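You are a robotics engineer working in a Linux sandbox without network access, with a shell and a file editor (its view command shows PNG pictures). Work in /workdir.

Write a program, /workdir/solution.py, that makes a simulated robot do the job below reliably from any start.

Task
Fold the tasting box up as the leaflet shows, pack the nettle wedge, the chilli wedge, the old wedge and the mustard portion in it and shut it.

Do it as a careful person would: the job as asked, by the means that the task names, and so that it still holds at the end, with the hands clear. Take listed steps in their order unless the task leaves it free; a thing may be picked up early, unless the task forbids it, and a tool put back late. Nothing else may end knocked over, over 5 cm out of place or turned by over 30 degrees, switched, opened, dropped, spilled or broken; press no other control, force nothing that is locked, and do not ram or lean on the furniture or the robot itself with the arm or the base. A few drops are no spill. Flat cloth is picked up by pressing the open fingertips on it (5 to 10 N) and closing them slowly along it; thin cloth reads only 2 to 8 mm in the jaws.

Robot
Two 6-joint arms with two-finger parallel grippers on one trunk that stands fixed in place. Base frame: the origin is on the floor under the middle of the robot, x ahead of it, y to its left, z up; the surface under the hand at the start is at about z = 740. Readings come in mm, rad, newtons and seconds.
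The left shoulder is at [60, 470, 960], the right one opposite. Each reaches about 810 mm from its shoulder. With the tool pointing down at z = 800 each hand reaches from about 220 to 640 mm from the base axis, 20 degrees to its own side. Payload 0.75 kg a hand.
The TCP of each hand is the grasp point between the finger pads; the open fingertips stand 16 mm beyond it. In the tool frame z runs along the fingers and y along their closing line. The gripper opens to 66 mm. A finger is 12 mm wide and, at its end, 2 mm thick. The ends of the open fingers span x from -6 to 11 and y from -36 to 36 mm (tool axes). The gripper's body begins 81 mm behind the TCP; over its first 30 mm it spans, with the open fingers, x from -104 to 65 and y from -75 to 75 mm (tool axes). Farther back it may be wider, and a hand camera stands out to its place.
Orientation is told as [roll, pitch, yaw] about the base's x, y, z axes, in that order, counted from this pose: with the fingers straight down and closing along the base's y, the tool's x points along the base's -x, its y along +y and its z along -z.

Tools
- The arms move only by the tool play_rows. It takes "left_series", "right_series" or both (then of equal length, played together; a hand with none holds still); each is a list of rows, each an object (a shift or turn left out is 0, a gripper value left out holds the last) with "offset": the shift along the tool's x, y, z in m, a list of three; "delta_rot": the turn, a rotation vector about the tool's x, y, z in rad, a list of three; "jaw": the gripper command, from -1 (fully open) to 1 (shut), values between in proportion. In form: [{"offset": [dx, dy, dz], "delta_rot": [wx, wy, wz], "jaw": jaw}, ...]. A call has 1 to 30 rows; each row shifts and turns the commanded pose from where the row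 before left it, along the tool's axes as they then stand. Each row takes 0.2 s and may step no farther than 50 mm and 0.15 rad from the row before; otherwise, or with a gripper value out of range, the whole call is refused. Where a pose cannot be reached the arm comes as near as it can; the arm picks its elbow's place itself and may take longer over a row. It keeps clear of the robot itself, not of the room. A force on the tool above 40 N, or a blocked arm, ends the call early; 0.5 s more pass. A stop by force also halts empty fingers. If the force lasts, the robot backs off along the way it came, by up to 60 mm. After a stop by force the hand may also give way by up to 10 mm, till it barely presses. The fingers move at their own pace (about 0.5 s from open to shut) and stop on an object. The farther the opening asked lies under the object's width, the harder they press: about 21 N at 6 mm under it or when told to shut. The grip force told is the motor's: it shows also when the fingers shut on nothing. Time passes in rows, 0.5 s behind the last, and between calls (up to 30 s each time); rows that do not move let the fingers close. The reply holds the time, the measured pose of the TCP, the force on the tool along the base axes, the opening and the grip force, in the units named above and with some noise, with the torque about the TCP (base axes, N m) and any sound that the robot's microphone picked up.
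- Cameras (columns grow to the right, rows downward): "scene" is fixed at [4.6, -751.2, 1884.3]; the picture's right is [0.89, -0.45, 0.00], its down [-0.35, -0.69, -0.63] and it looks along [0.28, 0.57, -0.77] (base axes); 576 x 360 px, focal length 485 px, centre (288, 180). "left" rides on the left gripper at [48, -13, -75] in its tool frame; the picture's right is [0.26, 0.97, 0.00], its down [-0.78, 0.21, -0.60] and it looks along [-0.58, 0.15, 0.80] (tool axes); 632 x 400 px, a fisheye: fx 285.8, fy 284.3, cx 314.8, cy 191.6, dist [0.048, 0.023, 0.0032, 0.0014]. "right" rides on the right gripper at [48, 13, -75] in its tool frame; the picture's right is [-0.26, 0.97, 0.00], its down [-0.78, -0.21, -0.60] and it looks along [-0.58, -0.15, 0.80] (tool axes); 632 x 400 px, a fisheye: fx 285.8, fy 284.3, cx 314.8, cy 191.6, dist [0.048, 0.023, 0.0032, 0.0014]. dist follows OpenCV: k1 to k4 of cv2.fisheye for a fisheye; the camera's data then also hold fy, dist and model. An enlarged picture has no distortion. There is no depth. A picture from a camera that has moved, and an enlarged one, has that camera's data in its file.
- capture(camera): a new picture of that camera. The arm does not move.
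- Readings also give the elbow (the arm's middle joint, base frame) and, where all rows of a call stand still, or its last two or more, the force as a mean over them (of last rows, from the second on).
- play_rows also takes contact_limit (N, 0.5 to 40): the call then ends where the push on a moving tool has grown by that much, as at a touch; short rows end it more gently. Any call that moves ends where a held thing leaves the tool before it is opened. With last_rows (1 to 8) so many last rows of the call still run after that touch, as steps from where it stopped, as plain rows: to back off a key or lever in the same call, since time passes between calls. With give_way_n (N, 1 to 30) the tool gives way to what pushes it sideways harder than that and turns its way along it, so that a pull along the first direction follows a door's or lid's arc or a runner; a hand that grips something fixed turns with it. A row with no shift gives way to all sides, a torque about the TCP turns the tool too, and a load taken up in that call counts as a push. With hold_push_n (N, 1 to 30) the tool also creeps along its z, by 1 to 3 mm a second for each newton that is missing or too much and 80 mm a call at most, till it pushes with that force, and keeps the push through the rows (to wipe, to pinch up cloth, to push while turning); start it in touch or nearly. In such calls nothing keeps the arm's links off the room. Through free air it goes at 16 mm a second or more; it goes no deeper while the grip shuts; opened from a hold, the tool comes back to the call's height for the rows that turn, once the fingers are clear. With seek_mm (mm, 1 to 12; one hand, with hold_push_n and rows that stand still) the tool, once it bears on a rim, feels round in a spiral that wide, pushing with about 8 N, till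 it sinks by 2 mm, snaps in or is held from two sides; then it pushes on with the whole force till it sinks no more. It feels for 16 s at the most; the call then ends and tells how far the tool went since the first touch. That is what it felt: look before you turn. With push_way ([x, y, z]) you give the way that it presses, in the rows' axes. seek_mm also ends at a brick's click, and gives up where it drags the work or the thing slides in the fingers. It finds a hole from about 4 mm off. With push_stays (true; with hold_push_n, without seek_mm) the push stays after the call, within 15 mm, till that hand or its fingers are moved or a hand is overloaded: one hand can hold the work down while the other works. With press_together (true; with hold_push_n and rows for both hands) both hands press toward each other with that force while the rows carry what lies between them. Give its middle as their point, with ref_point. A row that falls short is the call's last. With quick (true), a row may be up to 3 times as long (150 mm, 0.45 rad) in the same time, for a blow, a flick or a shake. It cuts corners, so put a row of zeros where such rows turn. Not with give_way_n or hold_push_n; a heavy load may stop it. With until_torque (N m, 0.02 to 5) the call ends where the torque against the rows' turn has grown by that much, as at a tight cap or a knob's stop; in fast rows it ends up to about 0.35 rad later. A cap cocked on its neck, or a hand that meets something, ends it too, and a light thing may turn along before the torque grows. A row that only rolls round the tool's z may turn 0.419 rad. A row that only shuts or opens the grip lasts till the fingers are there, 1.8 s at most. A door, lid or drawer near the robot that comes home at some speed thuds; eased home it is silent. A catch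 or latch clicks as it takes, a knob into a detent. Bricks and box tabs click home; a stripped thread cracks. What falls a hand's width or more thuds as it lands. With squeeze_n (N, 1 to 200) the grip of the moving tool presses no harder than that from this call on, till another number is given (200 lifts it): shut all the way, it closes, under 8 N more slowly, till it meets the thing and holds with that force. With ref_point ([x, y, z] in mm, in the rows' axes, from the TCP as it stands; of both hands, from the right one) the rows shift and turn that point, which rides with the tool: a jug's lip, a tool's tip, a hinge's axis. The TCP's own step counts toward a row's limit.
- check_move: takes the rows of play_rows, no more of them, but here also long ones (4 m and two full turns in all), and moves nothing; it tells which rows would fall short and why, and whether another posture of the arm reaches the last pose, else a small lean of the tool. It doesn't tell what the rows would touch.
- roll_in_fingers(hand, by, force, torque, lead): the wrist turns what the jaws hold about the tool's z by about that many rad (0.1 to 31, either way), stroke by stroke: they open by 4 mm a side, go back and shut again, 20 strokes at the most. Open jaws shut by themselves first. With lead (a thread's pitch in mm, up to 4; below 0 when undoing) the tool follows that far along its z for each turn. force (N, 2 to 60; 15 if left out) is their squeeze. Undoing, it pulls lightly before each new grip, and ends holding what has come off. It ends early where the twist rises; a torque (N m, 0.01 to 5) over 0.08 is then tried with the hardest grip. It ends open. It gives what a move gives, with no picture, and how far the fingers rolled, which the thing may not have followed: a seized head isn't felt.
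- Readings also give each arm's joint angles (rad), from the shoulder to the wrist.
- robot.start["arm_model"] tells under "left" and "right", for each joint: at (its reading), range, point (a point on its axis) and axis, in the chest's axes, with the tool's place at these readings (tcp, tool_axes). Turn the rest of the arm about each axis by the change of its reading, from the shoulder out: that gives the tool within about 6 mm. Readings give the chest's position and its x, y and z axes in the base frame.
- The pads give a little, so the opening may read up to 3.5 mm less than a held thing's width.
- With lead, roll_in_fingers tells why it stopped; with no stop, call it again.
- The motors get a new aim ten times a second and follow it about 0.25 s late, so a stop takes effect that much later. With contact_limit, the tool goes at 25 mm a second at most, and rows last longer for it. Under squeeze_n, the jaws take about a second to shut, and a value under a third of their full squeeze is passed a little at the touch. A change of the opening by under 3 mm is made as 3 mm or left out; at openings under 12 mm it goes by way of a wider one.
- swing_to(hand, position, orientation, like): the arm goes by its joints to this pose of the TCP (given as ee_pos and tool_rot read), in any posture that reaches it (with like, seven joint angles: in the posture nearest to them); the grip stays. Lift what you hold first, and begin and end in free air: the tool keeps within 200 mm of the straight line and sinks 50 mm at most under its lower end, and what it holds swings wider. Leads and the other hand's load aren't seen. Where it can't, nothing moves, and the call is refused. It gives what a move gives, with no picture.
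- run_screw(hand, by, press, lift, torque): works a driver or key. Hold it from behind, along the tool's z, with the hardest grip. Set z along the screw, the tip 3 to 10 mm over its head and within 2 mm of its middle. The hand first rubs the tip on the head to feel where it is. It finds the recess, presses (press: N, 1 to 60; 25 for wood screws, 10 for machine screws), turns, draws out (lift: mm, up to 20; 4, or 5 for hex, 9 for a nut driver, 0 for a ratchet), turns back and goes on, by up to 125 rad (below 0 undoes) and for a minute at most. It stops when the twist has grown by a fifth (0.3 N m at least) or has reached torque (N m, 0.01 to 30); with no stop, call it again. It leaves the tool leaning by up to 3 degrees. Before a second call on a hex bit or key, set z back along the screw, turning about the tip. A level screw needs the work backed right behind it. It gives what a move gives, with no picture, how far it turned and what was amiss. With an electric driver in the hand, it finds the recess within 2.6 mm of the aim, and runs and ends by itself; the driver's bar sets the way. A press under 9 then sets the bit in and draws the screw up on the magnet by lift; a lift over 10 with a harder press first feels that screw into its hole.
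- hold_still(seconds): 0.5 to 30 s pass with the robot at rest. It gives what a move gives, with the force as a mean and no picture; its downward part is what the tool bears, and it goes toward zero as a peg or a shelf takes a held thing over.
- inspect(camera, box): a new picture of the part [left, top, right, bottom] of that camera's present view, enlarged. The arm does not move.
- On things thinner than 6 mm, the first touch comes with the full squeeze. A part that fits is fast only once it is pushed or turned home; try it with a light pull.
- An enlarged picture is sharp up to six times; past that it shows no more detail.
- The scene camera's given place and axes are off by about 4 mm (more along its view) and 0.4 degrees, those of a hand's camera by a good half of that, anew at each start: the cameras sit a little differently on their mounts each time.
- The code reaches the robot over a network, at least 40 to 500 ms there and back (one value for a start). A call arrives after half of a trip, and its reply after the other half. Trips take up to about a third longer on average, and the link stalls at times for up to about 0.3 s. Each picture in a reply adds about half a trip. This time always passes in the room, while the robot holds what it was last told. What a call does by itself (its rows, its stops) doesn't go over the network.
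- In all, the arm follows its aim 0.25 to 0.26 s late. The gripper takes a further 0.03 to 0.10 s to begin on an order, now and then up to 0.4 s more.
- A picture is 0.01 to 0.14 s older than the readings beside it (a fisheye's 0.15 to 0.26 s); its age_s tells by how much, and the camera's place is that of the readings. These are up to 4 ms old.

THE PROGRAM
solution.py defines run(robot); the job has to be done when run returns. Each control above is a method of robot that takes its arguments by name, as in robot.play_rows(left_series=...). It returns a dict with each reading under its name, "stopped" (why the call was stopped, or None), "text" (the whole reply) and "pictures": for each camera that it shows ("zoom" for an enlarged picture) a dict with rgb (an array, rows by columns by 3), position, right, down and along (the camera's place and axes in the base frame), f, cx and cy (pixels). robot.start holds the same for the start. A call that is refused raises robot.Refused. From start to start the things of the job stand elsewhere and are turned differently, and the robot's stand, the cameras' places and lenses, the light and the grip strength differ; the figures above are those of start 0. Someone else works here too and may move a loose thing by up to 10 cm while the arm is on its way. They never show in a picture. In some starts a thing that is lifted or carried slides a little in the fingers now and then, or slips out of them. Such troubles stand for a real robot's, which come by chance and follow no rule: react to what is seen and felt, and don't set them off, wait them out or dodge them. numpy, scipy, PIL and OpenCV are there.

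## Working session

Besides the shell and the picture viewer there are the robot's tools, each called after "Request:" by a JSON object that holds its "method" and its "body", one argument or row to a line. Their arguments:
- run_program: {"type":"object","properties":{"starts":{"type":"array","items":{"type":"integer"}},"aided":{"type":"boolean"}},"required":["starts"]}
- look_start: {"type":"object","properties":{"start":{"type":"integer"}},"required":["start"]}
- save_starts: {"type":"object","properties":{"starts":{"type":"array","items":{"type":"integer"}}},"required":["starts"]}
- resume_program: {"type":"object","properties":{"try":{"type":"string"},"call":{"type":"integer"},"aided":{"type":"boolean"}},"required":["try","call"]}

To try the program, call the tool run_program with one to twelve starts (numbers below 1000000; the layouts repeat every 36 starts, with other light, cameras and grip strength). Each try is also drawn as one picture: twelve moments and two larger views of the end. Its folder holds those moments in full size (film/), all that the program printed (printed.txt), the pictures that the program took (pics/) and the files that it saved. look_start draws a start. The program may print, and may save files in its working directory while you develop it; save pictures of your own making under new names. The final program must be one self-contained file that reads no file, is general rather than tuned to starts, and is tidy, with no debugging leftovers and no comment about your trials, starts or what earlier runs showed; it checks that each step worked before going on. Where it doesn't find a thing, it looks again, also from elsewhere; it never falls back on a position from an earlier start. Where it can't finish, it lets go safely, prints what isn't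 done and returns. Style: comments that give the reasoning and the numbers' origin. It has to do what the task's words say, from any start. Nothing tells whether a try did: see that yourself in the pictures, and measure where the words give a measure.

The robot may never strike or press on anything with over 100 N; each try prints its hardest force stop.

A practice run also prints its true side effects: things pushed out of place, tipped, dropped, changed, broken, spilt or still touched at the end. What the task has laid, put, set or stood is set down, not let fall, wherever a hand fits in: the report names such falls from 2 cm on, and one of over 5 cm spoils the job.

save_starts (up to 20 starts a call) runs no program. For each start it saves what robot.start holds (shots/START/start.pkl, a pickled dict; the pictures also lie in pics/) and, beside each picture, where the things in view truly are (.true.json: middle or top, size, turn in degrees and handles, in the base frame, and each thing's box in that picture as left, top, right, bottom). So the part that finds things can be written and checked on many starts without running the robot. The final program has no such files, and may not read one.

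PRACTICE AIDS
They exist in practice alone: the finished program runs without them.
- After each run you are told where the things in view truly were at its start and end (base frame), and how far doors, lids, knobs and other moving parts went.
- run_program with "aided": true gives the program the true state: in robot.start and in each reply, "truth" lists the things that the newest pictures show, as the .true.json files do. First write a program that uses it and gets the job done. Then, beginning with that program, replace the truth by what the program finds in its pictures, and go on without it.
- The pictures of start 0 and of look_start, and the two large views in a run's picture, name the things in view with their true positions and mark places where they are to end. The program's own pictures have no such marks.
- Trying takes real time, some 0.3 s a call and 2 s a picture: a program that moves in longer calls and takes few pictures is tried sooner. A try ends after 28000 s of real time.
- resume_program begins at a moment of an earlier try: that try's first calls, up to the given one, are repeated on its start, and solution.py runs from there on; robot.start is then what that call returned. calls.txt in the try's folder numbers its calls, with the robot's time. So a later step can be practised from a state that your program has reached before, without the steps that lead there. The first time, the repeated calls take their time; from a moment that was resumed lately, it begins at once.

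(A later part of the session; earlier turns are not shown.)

View /workdir/runs/114_start95/film.png

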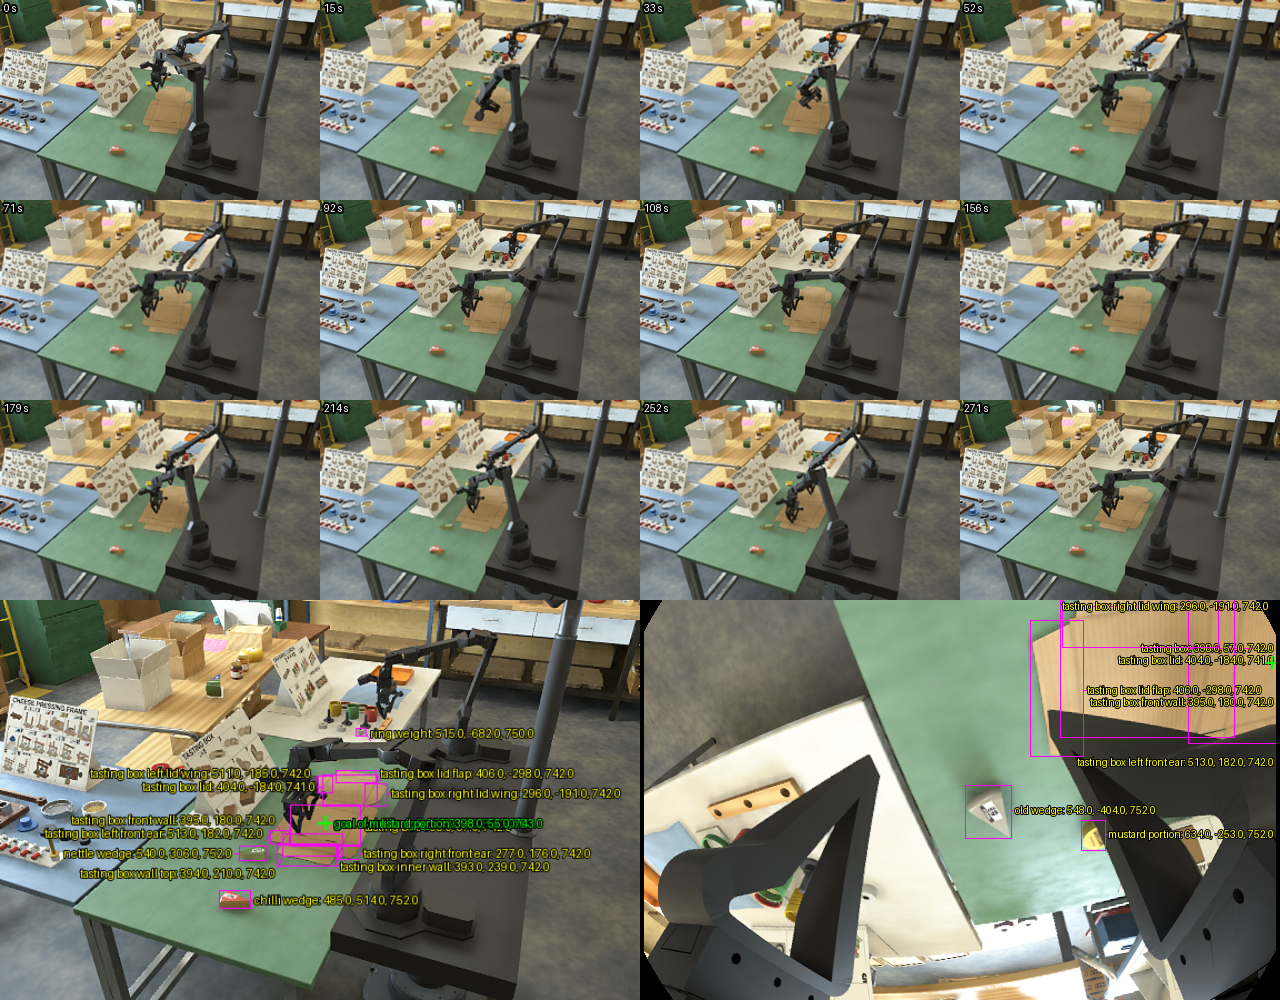

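```bash
cd /workdir; for s in 91 84 101 102 103 104 105 106 107 108 109; do echo "== $s"; grep -E "STOPPED|lost|dragged|shoved|put |END|Not done" runs/114_start$s/log.txt | cut -c1-170; echo -n "start_folds: "; grep -E " top (8|30|2[0-9]) " runs/114_start$s/log.txt | wc -l; done
```

```text
== 91
   put tip [484.2 369.6 840.2] true [480.0, 369.0, 752.0] y-1.0 t0
   put tip [579.4 469.2 841.9] true [576.0, 471.0, 752.0] y-179.0 t0
   put tip [357.5   6.1 838.8] true [353.0, 1.0, 755.0] y89.0 t0
   put tip [396.4 241.8 839.5] true [389.0, 240.0, 755.0] y43.0 t0
   put tip [358.    5.5 840.1] true [354.0, 5.0, 755.0] y91.0 t0
   put tip [322.9 242.1 838.5] true [321.0, 237.0, 755.0] y133.0 t0
   put tip [359.   24.8 840.3] true [354.0, 23.0, 755.0] y-88.0 t0
   put tip [395.2 169.3 840.7] true [392.0, 169.0, 755.0] y-46.0 t0
   put tip [358.5  16.6 839.2] true [357.0, 15.0, 755.0] y114.0 t0
   put tip [317.2 163.7 839.7] true [311.0, 160.0, 755.0] y113.0 t0
END None 1091 box [388.0, 8.0, 741.0] 1 t0 nS=90 fS=90? nFE=90 fFE=90? nBE=90 fBE=90 FW=90 WT=86 IW=94 BW=88 LID=94 nW=92 fW=92? FL=86
start_folds: 18
== 84
   lost stopped in row 30 (left hand): the held thing left the tool; the commanded pose is now the measured one 0.0
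   put tip [506.  285.5 837.8] true [512.0, 292.0, 752.0] y90.0 t0
   put tip [352.6   2.9 837.6] true [356.0, -2.0, 755.0] y89.0 t0
   put tip [388.7 239.3 838.1] true [391.0, 234.0, 755.0] y44.0 t0
   put tip [352.4   2.6 839.5] true [357.0, 0.0, 755.0] y90.0 t0
   lost stopped in row 16 (left hand): the held thing left the tool; the commanded pose is now the measured one 0.0
   put tip [351.9  69.5 837.9] true [357.0, 38.0, 755.0] y92.0 t0
   put tip [314.6 239.3 837.5] true [324.0, 233.0, 755.0] y136.0 t0
   put tip [353.   18.7 838.4] true [357.0, 22.0, 755.0] y-90.0 t0
   put tip [315.  164.4 838.4] true [321.0, 162.0, 755.0] y-137.0 t0
   put tip [352.3  12.  838.9] true [357.0, 10.0, 755.0] y-174.0 t0
   put tip [365.3 163.  838.8] true [372.0, 160.0, 755.0] y-174.0 t0
END None 900 box [396.0, 3.0, 741.0] 1 t0 nS=90 fS=90? nFE=90 fFE=90? nBE=91? fBE=94 FW=90 WT=89 IW=90 BW=88 LID=92 nW=91 fW=90? FL=87
start_folds: 10
== 101
   put tip [347.7   7.5 837.6] true [346.0, 7.0, 755.0] y88.0 t0
   put tip [385.6 242.1 839.2] true [380.0, 240.0, 755.0] y44.0 t0
   put tip [348.4   8.5 839.1] true [346.0, 7.0, 755.0] y90.0 t0
   put tip [308.4 243.2 839.3] true [310.0, 238.0, 755.0] y134.0 t0
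   put tip [347.4  22.7 840. ] true [346.0, 25.0, 755.0] y-90.0 t0
   put tip [382.3 170.5 838.7] true [382.0, 169.0, 755.0] y-44.0 t0
   put tip [347.6  15.  842.2] true [348.0, 14.0, 755.0] y29.0 t0
   put tip [303.8 162.3 840.2] true [297.0, 159.0, 755.0] y27.0 t0
END None 921 box [392.0, 8.0, 741.0] 2 t0 nS=90 fS=90? nFE=90? fFE=90? nBE=92 fBE=94 FW=90 WT=86 IW=93 BW=88 LID=92 nW=92 fW=93? FL=88
start_folds: 10
== 102
   put tip [358.  369.5 838.8] true [356.0, 372.0, 752.0] y-180.0 t0
   put tip [343.4   5.1 838.9] true [341.0, 4.0, 755.0] y89.0 t0
   put tip [381.4 239.2 839.9] true [374.0, 239.0, 755.0] y45.0 t0
   put tip [343.4   4.7 839. ] true [341.0, 4.0, 755.0] y90.0 t0
   put tip [307.5 239.2 839.6] true [306.0, 237.0, 755.0] y134.0 t0
   put tip [344.3  20.8 840.6] true [342.0, 23.0, 755.0] y-90.0 t0
   put tip [380.6 165.5 838.7] true [377.0, 168.0, 755.0] y-45.0 t0
   put tip [345.3  12.6 838.5] true [346.0, 14.0, 755.0] y22.0 t0
   put tip [302.  159.1 838.7] true [294.0, 160.0, 755.0] y21.0 t0
END None 894 box [392.0, 11.0, 741.0] 1 t0 nS=90 fS=90? nFE=90? fFE=90? nBE=92 fBE=92 FW=90 WT=88 IW=92 BW=88 LID=92 nW=92 fW=92? FL=88
start_folds: 10
== 103
   put tip [ 443.3 -390.5  838.9] true [441.0, -389.0, 752.0] y-1.0 t0
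   lost stopped in row 30 (left hand): the held thing left the tool; the commanded pose is now the measured one 0.0
   put tip [519.8 399.4 839.2] true [522.0, 398.0, 752.0] y99.0 t0
   put tip [362.5   9.6 840.7] true [362.0, 8.0, 755.0] y91.0 t0
   put tip [393.1 244.3 838. ] true [390.0, 242.0, 755.0] y46.0 t0
   put tip [364.    7.5 843.1] true [362.0, 10.0, 755.0] y91.0 t0
   put tip [322.9 242.9 840.9] true [326.0, 239.0, 755.0] y134.0 t0
   put tip [360.2  26.7 839.8] true [361.0, 26.0, 755.0] y-90.0 t0
   lost stopped in row 18 (left hand): the held thing left the tool; the commanded pose is now the measured one 0.0
   put tip [359.1 119.3 839.3] true [361.0, 65.0, 755.0] y-91.0 t0
   put tip [398.4 169.6 839.1] true [396.0, 173.0, 755.0] y-46.0 t0
   put tip [361.   15.8 840.8] true [362.0, 17.0, 755.0] y-115.0 t0
   put tip [319.2 163.8 837.3] true [315.0, 165.0, 755.0] y-115.0 t0
END None 993 box [397.0, 9.0, 741.0] 2 t0 nS=90 fS=91? nFE=90? fFE=90? nBE=93 fBE=93 FW=90 WT=87 IW=92 BW=88 LID=93 nW=92 fW=92? FL=87
start_folds: 10
== 104
   put tip [ 381.9 -392.   837.5] true [380.0, -394.0, 752.0] y-3.0 t0
   put tip [ 550.6 -367.   839.3] true [549.0, -372.0, 752.0] y40.0 t0
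   put tip [351.8   8.2 839. ] true [356.0, 0.0, 755.0] y89.0 t0
   put tip [389.1 241.  839.3] true [390.0, 235.0, 755.0] y45.0 t0
   put tip [328.3 412.3 837.6] true [307.0, 352.0, 752.0] y41.0 t0
   put tip [351.3   8.  838.7] true [355.0, 1.0, 755.0] y91.0 t0
   put tip [315.8 243.6 838.7] true [323.0, 237.0, 755.0] y135.0 t0
   put tip [354.2  26.  841.2] true [357.0, 19.0, 755.0] y-89.0 t0
   put tip [391.7 167.  840.2] true [393.0, 165.0, 755.0] y-44.0 t0
   put tip [355.8  16.1 838.1] true [358.0, 11.0, 755.0] y40.0 t0
   put tip [314.2 168.8 839.4] true [317.0, 164.0, 755.0] y40.0 t0
END None 994 box [394.0, 2.0, 741.0] 1 t0 nS=90 fS=90? nFE=90? fFE=90? nBE=90 fBE=90? FW=90 WT=87 IW=92 BW=88 LID=92 nW=93 fW=90? FL=88
start_folds: 10
== 105
   lost stopped in row 15 (left hand): the held thing left the tool; the commanded pose is now the measured one 0.0
   put tip [282.4 329.2 837.1] true [291.0, 336.0, 752.0] y-96.0 t0
   put tip [358.7 389.9 838.9] true [362.0, 388.0, 752.0] y180.0 t0
   put tip [358.3   7.1 839.2] true [358.0, 5.0, 755.0] y90.0 t0
   put tip [391.  242.4 838.8] true [389.0, 239.0, 755.0] y45.0 t0
   put tip [358.6   7.8 841.6] true [358.0, 5.0, 755.0] y91.0 t0
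   put tip [320.8 241.  839. ] true [324.0, 238.0, 755.0] y135.0 t0
   put tip [356.6  23.7 828.5] true [358.0, 26.0, 755.0] y-89.0 t0
   put tip [392.9 169.9 840.3] true [393.0, 169.0, 755.0] y-46.0 t0
   put tip [357.   16.2 840. ] true [359.0, 14.0, 755.0] y146.0 t0
   put tip [317.7 165.5 838.7] true [316.0, 164.0, 755.0] y145.0 t0
END None 950 box [394.0, 10.0, 741.0] 1 t0 nS=90 fS=90? nFE=90? fFE=90? nBE=90 fBE=93 FW=90 WT=85 IW=94 BW=88 LID=92 nW=94 fW=94? FL=88
start_folds: 10
== 106
   put tip [438.1 388.8 839.9] true [441.0, 392.0, 752.0] y-178.0 t0
   put tip [344.6   3.6 840.6] true [350.0, 7.0, 755.0] y91.0 t0
   put tip [382.3 240.8 838.6] true [381.0, 239.0, 755.0] y44.0 t0
   put tip [346.4   2.7 840.3] true [351.0, 3.0, 755.0] y92.0 t0
   put tip [309.4 243.1 839.6] true [316.0, 240.0, 755.0] y135.0 t0
   put tip [344.5  24.  842.3] true [351.0, 29.0, 755.0] y-92.0 t0
   put tip [382.7 168.5 840.6] true [386.0, 171.0, 755.0] y-44.0 t0
   put tip [346.2  16.6 840.3] true [353.0, 16.0, 755.0] y139.0 t0
   put tip [307.3 167.7 839. ] true [308.0, 168.0, 755.0] y138.0 t0
END None 916 box [402.0, 9.0, 741.0] 2 t0 nS=90 fS=90? nFE=90? fFE=90? nBE=91 fBE=93 FW=90 WT=88 IW=91 BW=88 LID=92 nW=92 fW=92? FL=88
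start_folds: 10
== 107
   put tip [421.2 391.1 838.7] true [420.0, 391.0, 752.0] y0.0 t0
   put tip [360.5   7.  838.5] true [360.0, 9.0, 755.0] y92.0 t0
   put tip [395.7 242.6 838.6] true [390.0, 239.0, 755.0] y43.0 t0
   put tip [359.3   6.8 838.6] true [358.0, 7.0, 755.0] y90.0 t0
   put tip [322.8 241.9 838.9] true [326.0, 239.0, 755.0] y134.0 t0
   put tip [359.   23.1 837.2] true [360.0, 23.0, 755.0] y-90.0 t0
   put tip [395.6 169.  840.7] true [394.0, 169.0, 755.0] y-44.0 t0
   put tip [357.9  16.4 838.6] true [361.0, 16.0, 755.0] y-90.0 t0
   put tip [315.2 162.1 837.7] true [311.0, 164.0, 755.0] y-89.0 t0
END None 957 box [390.0, 5.0, 741.0] 1 t0 nS=90 fS=90? nFE=90? fFE=90? nBE=90 fBE=90 FW=90 WT=89 IW=91 BW=88 LID=94 nW=92? fW=92? FL=86
start_folds: 10
== 108
   put tip [ 558.6 -368.7  837.3] true [559.0, -368.0, 752.0] y-179.0 t0
   put tip [354.3   6.1 835.9] true [352.0, 4.0, 755.0] y88.0 t0
   put tip [392.5 240.3 837.4] true [389.0, 238.0, 755.0] y43.0 t0
   put tip [352.8   4.4 838.9] true [349.0, 3.0, 755.0] y89.0 t0
   lost stopped in row 15 (left hand): the held thing left the tool; the commanded pose is now the measured one 0.0
   put tip [355.   48.8 839.1] true [350.0, 5.0, 755.0] y89.0 t0
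   put tip [318.6 242.6 837.3] true [323.0, 235.0, 755.0] y134.0 t0
   put tip [351.8  22.1 838.7] true [349.0, 23.0, 755.0] y-90.0 t0
   put tip [318.6 167.7 841.2] true [317.0, 167.0, 755.0] y-135.0 t0
   put tip [352.   15.9 840.2] true [350.0, 13.0, 755.0] y-64.0 t0
   put tip [368.7 165.5 840.4] true [368.0, 165.0, 755.0] y-64.0 t0
END None 1077 box [394.0, 10.0, 741.0] 1 t0 nS=90 fS=90? nFE=90? fFE=90? nBE=92 fBE=92 FW=90 WT=88 IW=91? BW=88 LID=92 nW=93 fW=92? FL=88
start_folds: 12
== 109
   put tip [444.2 370.8 837.9] true [437.0, 374.0, 752.0] y1.0 t0
   put tip [ 412.  -410.7  839.2] true [411.0, -408.0, 752.0] y40.0 t0
   put tip [353.8   3.3 841.3] true [353.0, 5.0, 755.0] y91.0 t0
   put tip [391.7 240.3 838.7] true [386.0, 242.0, 755.0] y46.0 t0
   put tip [354.8   4.9 839.3] true [354.0, 6.0, 755.0] y91.0 t0
   put tip [317.5 239.3 839.7] true [318.0, 240.0, 755.0] y135.0 t0
   put tip [353.3  20.8 838.5] true [352.0, 26.0, 755.0] y-90.0 t0
   put tip [391.8 165.3 838.9] true [387.0, 172.0, 755.0] y-45.0 t0
   put tip [ 411.  -409.6  838.8] true [359.0, -388.0, 752.0] y41.0 t0
   put tip [353.3  14.6 841.3] true [356.0, 17.0, 755.0] y41.0 t0
   put tip [311.9 157.6 838.8] true [305.0, 163.0, 755.0] y42.0 t0
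END None 978 box [391.0, 13.0, 741.0] 1 t0 nS=90 fS=90? nFE=90? fFE=90? nBE=90 fBE=92? FW=90 WT=88 IW=91 BW=88 LID=93 nW=92 fW=94? FL=87
start_folds: 10
```

```bash
cd /workdir; grep -vE "^cal|look " runs/114_start104/log.txt | cut -c1-200 | head -90
```

```text
   grip 32.9 g3.9 tip [ 390.5 -336.5  745.6] true [392.0, -338.0, 752.0] y-79.0 t0
   carried 32.9 tip [ 381.9 -389.5  781.7] true [380.0, -392.0, 788.0] y-3.0 t1
   put tip [ 381.9 -392.   837.5] true [380.0, -394.0, 752.0] y-3.0 t0
   grip 48.6 g2.7 tip [ 544.4 -279.4  745.4] true [546.0, -282.0, 752.0] y40.0 t0
   carried 48.1 tip [ 549.3 -370.9  781.3] true [550.0, -374.0, 787.0] y39.0 t1
   put tip [ 550.6 -367.   839.3] true [549.0, -372.0, 752.0] y40.0 t0
SEE 145 [395.1  81.4  -3. ] n388  box [398.0, 78.0, 742.0] -3 t0 
SEE 154 [397.9  67.7  -0.2] n384  box [400.0, 63.0, 742.0] 0 t0 
CHECKPOINT prepare call 154
  edge fS[0.0]: in(-13.4,3.1) out(52.4,-1.8) g0 F[-5.5  1.4 -2.2] 
  top 8 fS[11.5]: in(-14.9,1.0) out(47.7,9.3) g10 F[ -7.3  -0.4 -23.7] fS=12
  edge fS[0.8]: in(-12.6,3.7) out(53.2,-1.5) g0 F[-5.9  1.5 -2.3] 
  top 30 fS[12.7]: in(-15.2,1.8) out(21.6,22.3) g0 F[  3.   -5.  -27.9] fS=13
SEE 186 [394.5  68.2   2. ] n385 fS=13(11) fFE=-0(0) fBE=-1(0) box [397.0, 64.0, 742.0] 2 t0 fS
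  top: in(-94.7,35.2) out(-29.0,29.5) g0 F[-4.3  0.5 -6.8] fS=135
  held 152 f12: in(-102.0,29.5) out(-36.4,22.7) g0 F[ -5.   -1.3 -11.4] fS=149 fFE=-39 fBE=-39
SEE 220 [394.2  68.3   1.9] n414 fS=90(89) fFE=-20(-20) fBE=-19(-20) box [397.0, 64.0, 742.0] 2 t0 fS
  edge nS[0.0]: in(-12.9,3.6) out(52.9,-1.1) g0 F[-4.1  0.8 -3.1] 
  top 8 nS[13.3]: in(-11.9,1.8) out(51.5,10.9) g11 F[ -8.9   1.6 -24.1] nS=13
  edge nS[0.9]: in(-12.5,3.8) out(53.4,-1.1) g0 F[-4.9  2.  -4.5] 
  top 30 nS[39.0]: in(-5.2,2.3) out(42.0,31.1) g10 F[-10.1   2.6 -23.3] nS=39
SEE 253 [394.2  68.    1.5] n411 fS=90(89) fFE=-20(-20) fBE=-20(-20) nS=19(16) nFE=-1(0) nBE=-3(0) box [397.0, 64.0, 742.0] 1 t0 nS
  top: in(-99.3,33.4) out(-33.6,27.0) g1 F[ -7.9   6.8 -13. ] nS=142 nFE=-12 nBE=-12
  held 154 f12: in(-102.9,28.5) out(-37.3,21.2) g1 F[-3.9 -2.6 -7.6] nS=151 nFE=-45 nBE=-45
SEE 287 [394.7  67.7   1.5] n443 fS=90(89) fFE=-20(-20) fBE=-20(-20) nS=90(90) nFE=-21(-21) nBE=-23(-21) box [397.0, 63.0, 742.0] 1 t0 nS
CHECKPOINT sides call 287
  round: in(27.4,3.5) out(75.2,17.8) g0 F[ 3.2  3.8 -3.2] fS=80 fBE=159
  held: in(28.0,2.8) out(75.7,17.3) g0 F[ 1.1  1.2 -1.1] fS=80 fBE=160
  round: in(-68.7,17.0) out(-20.9,2.7) g0 F[-2.4  0.1  0.5] nS=82 fS=80 nBE=151 fBE=94
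  held: in(-71.7,17.0) out(-23.9,2.6) g0 F[-2.4 -2.1  1.7] nS=82 fS=80 nBE=155 fBE=94
SEE 306 [393.9  67.3   1.5] n477 fS=81(80) fFE=-20(-20) fBE=97(94) nS=83(82) nFE=-19(-21) nBE=94(91) box [397.0, 63.0, 742.0] 1 t0 nS
  round: in(25.2,1.8) out(72.7,16.1) g0 F[ 2.9 -3.3 -2.6] fFE=155 nBE=91 fBE=94
  held: in(26.0,1.9) out(73.4,16.2) g0 F[ 1.  -1.3 -0.8] fFE=156 nBE=91 fBE=94
  round: in(-71.1,16.2) out(-23.7,1.8) g0 F[-1.1 -0.2  0.8] nFE=155 fFE=85 nBE=91 fBE=94
  held: in(-71.7,16.6) out(-24.3,2.2) g0 F[-0.8 -0.2  0.3] nFE=156 fFE=85 nBE=91 fBE=94
  nudge: in(27.0,41.6) out(92.6,36.2) g0 F[-1.7  1.1 -0.2] fS=91 nFE=85 fFE=85 nBE=91 fBE=94
  nudge: in(-91.4,33.7) out(-25.8,38.7) g0 F[-0.1  1.4  1.6] nS=92 fS=89 nFE=85 fFE=85 nBE=91 fBE=94
SEE 335 [394.5  68.1   1.4] n465 fS=91(89) fFE=84(85) fBE=98(94) nS=90(90) nFE=84(85) nBE=96(91) box [397.0, 63.0, 742.0] 1 t0 nS
CHECKPOINT ears call 335
  edge: in(73.6,5.2) out(108.7,0.1) g5 F[-9.6 -0.9 -3.8] nBE=91 fBE=94
  top: in(34.8,59.2) out(66.3,71.4) g0 F[-0.  -2.1 -3.8] nBE=91 fBE=94
SEE 356 [395.1  65.1   1.3] n463 fS=91(89) fFE=84(85) fBE=97(94) nS=91(90) nFE=83(85) nBE=96(91) FW=-0(1) box [398.0, 61.0, 742.0] 1 t0 nS
  edge: in(75.2,4.5) out(110.5,-0.5) g6 F[-10.8  -1.7  -4.3] nBE=91 fBE=94
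  top: in(33.8,58.6) out(65.4,70.6) g0 F[ 0.3 -2.4 -3.1] nBE=91 fBE=94
SEE 372 [396.1  65.8   1.2] n478 fS=91(89) fFE=85(85) fBE=97(94) nS=90(90) nFE=84(85) nBE=94(91) FW=0(0) box [398.0, 61.0, 742.0] 1 t0 nS
  edge: in(74.8,4.4) out(110.4,-0.6) g7 F[-10.2  -0.7  -3. ] nBE=91 fBE=94
  top: in(33.6,59.4) out(65.2,71.5) g0 F[ 0.1 -2.7 -4.2] nBE=91 fBE=94
SEE 389 [396.   65.8   1.1] n482 fS=91(89) fFE=85(85) fBE=97(94) nS=90(90) nFE=84(85) nBE=96(91) FW=0(0) box [399.0, 61.0, 741.0] 1 t0 nS
  edge: in(74.7,4.8) out(110.1,-0.2) g7 F[-10.1  -0.7  -3.5] nBE=91 fBE=94
  top: in(43.8,59.0) out(75.8,71.8) g2 F[-3.5  0.7 -3.6] nBE=91 fBE=94 FW=24 WT=27 IW=14
SEE 405 [395.7  65.6   1.1] n454 fS=91(89) fFE=84(85) fBE=98(94) nS=91(90) nFE=84(85) nBE=95(91) FW=10(6) box [398.0, 61.0, 742.0] 1 t0 nS
CHECKPOINT edge0 call 405
  up: in(-7.3,103.8) out(42.5,65.2) g0 F[-2.3 -0.1 -1.2] nS=88 fS=87 nFE=89 fFE=89 nBE=91 fBE=94 FW=81 WT=22 IW=8
  over: in(-51.2,43.2) out(3.8,33.0) g0 F[ 0.3  1.2 -2. ] nFE=90 fFE=90 nBE=91 fBE=94 FW=90 WT=91 IW=13
  in 25: in(-46.8,32.6) out(3.3,28.8) g0 F[ 1.   1.8 -3.7] nFE=90 fFE=90 nBE=91 fBE=94 FW=90 WT=98 IW=20
  in 35: in(-44.9,26.0) out(1.5,25.4) g1 F[ 1.1  1.3 -4.1] nFE=90 fFE=90 nBE=91 fBE=94 FW=90 WT=98 IW=28
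  in 42: in(-40.2,19.8) out(0.7,19.7) g2 F[-0.3  0.5 -5.5] nFE=90 fFE=90 nBE=91 fBE=94 FW=90 WT=98 IW=38
  w42 d0.0: in(-40.0,14.4) out(0.6,14.2) g1 F[ 0.1  0.4 -4.1] nFE=90 fFE=90 nBE=91 fBE=94 FW=90 WT=98 IW=43
  w42 d2.3: in(-39.4,12.7) out(1.0,12.4) g1 F[ 0.9  1.3 -4.1] nFE=90 fFE=90 nBE=91 fBE=94 FW=90 WT=98 IW=44
  w42 d3.8: in(-39.4,12.3) out(1.0,12.0) g1 F[ 1.1  1.5 -4.9] nFE=90 fFE=90 nBE=91 fBE=94 FW=90 WT=98 IW=45
  w42 d5.1: in(-39.4,9.5) out(1.2,9.2) g1 F[ 2.7  2.9 -2.1] nFE=90 fFE=90 nBE=91 fBE=94 FW=90 WT=98 IW=45
  w38 d1.0: in(-37.3,9.0) out(0.9,8.8) g3 F[3.6 3.1 2.9] nFE=90 fFE=90 nBE=91 fBE=94 FW=90 WT=97 IW=48
   call 424 play_rows [] stopped in row 1 (left hand): the held thing left the tool; the commanded pose is now the measured one
  w34 d1.0: in(-32.0,9.5) out(0.9,9.3) g2 F[2.3 2.  1.3] nFE=90 fFE=90 nBE=91 fBE=94 FW=90 WT=97 IW=55
  w30 d1.0: in(-28.7,9.2) out(1.0,9.1) g2 F[2.7 2.2 1.9] nFE=90 fFE=90 nBE=91 fBE=94 FW=89 WT=97 IW=58
  w26 d1.0: in(-24.8,9.2) out(1.1,9.2) g1 F[2.6 2.1 1.7] nFE=90 fFE=90 nBE=91 fBE=94 FW=89 WT=97 IW=63
  w22 d1.0: in(-23.3,9.4) out(1.0,9.4) g10 F[3.5 2.4 2.1] nFE=90 fFE=90 nBE=91 fBE=94 FW=89 WT=94 IW=67
  w18 d1.0: in(-19.8,9.9) out(0.9,9.8) g14 F[3.5 2.4 1.7] nFE=90 fFE=90 nBE=91 fBE=94 FW=89 WT=85 IW=80
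  w14 d1.0: in(-15.4,10.3) out(0.7,10.2) g11 F[3.1 2.1 1. ] nFE=90 fFE=90 nBE=91 fBE=94 FW=89 WT=75 IW=96
   call 433 play_rows [] stopped in row 1 (left hand): the held thing left the tool; the commanded pose is now the measured one
  w10 d1.0: in(-7.7,10.3) out(0.5,10.2) g33 F[ 1.7  1.3 -0.2] nFE=90 fFE=90 nBE=91 fBE=94 FW=90 WT=78 IW=102
  pull 0: in(-7.7,10.4) out(0.5,10.3) g33 F[2.  1.6 1.7] nFE=90 fFE=90 nBE=91 fBE=94 FW=90 WT=78 IW=102
  pinch: in(-7.8,10.2) out(0.4,10.2) g33 F[0.6 0.9 0.8] nFE=90 fFE=90 nBE=91 fBE=94 FW=90 WT=79 IW=102
   call 442 play_rows ['heard: click, click'] None
  home 30: in(-8.2,9.5) out(0.0,9.5) g33 F[  0.8   0.7 -23.6] nFE=90 fFE=90 nBE=91 fBE=94 FW=90 WT=80 IW=100
  top 0: in(-4.5,56.9) out(-4.4,57.0) g0 F[-0.9 -1.1 -1.8] nFE=90 fFE=90 nBE=91 fBE=94 FW=90 WT=80 IW=99
  top 8: in(-4.2,55.7) out(-4.1,55.6) g0 F[-1.  -1.2 -8.7] nFE=90 fFE=90 nBE=91 fBE=94 FW=90 WT=80 IW=99
  top 16: in(-4.3,55.0) out(-4.2,54.9) g0 F[ -0.5  -0.7 -15.7] nFE=90 fFE=90 nBE=91 fBE=94 FW=90 WT=86 IW=93
  top 24: in(-4.5,54.5) out(-4.4,54.5) g0 F[  0.   -0.2 -22.7] nFE=90 fFE=90 nBE=91 fBE=94 FW=90 WT=90 IW=89
SEE 459 [394.5  65.2   1. ] n433 fS=91(90) fBE=97(94) nS=89(90) nBE=96(91) FW=90(90) box [397.0, 60.0, 741.0] 1 t0 nS
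CHECKPOINT front call 459
SEE 482 [352.8 206.7   0.1] n399 fS=90(90) fBE=97(94) nS=90(90) nBE=92(90) FW=88(90) box [357.0, 202.0, 742.0] 0 t0 n
SEE 486 [353.  205.8   0.1] n385 fS=91(90) fBE=97(94) nS=90(90) nBE=93(90) FW=88(90) box [357.0, 202.0, 742.0] 0 t0 n
   grip 34.0 g4.7 tip [552.4 427.4 744.3] true [559.0, 416.0, 752.0] y114.0 t0
   carried 34.0 tip [348.8   7.  779. ] true [351.0, -2.0, 787.0] y89.0 t0
   put tip [351.8   8.2 839. ] true [356.0, 0.0, 755.0] y89.0 t0
SEE 513 [352.8 205.6   0.2] n374 fS=90(90) fBE=98(94) nS=91(90) nBE=93(90) FW=88(90) box [357.0, 202.0, 742.0] 0 t0 n
   grip 33.9 g2.8 tip [353.6   8.9 745.9] true [356.0, 0.0, 755.0] y89.0 t0
   carried 33.9 tip [391.2 242.5 781.4] true [392.0, 235.0, 790.0] y45.0 t0
   put tip [389.1 241.  839.3] true [390.0, 235.0, 755.0] y45.0 t0
```

```bash
cd /workdir; for s in 91 84 101 102 103 104 105 106 107 108 109; do echo -n "== $s lift_edge tries: "; grep -cE "^  edge: " runs/114_start$s/log.txt | tr '\n' ' '; echo -n " slides: "; awk '/^SEE/{n++} /CHECKPOINT prepare/{print n; exit}' runs/114_start$s/log.txt; done; for d in runs/102_start* runs/097_start*; do echo -n "$d "; ls $d | tr '\n' ' '; echo; done | head -30
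```

```text
== 91 lift_edge tries: 3  slides: 2
== 84 lift_edge tries: 2  slides: 2
== 101 lift_edge tries: 2  slides: 2
== 102 lift_edge tries: 2  slides: 2
== 103 lift_edge tries: 2  slides: 2
== 104 lift_edge tries: 4  slides: 2
== 105 lift_edge tries: 3  slides: 1
== 106 lift_edge tries: 2  slides: 2
== 107 lift_edge tries: 2  slides: 3
== 108 lift_edge tries: 4  slides: 2
== 109 lift_edge tries: 2  slides: 4
runs/102_start100 calls.txt film film.png pics printed.txt solution.py 
runs/102_start84 calls.txt film film.png pics printed.txt solution.py 
runs/102_start85 calls.txt film film.png pics printed.txt solution.py 
runs/102_start91 calls.txt film film.png pics printed.txt solution.py 
runs/102_start92 calls.txt film film.png pics printed.txt solution.py 
runs/102_start93 calls.txt film film.png pics printed.txt solution.py 
runs/102_start94 calls.txt film film.png pics printed.txt solution.py 
runs/102_start95 calls.txt film film.png pics printed.txt solution.py 
runs/102_start96 calls.txt film film.png pics printed.txt solution.py 
runs/102_start97 calls.txt film film.png pics printed.txt solution.py 
runs/102_start98 calls.txt film film.png pics printed.txt solution.py 
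runs/102_start99 calls.txt film film.png pics printed.txt solution.py 
runs/097_start79 calls.txt film film.png pics printed.txt solution.py 
runs/097_start80 calls.txt film film.png pics printed.txt solution.py 
runs/097_start81 calls.txt film film.png pics printed.txt solution.py 
runs/097_start82 calls.txt film film.png pics printed.txt solution.py 
runs/097_start83 calls.txt film film.png pics printed.txt solution.py 
runs/097_start84 calls.txt film film.png pics printed.txt solution.py 
runs/097_start85 calls.txt film film.png pics printed.txt solution.py 
runs/097_start86 calls.txt film film.png pics printed.txt solution.py 
runs/097_start87 calls.txt film film.png pics printed.txt solution.py 
runs/097_start88 calls.txt film film.png pics printed.txt solution.py 
runs/097_start89 calls.txt film film.png pics printed.txt solution.py 
runs/097_start90 calls.txt film film.png pics printed.txt solution.py 
```

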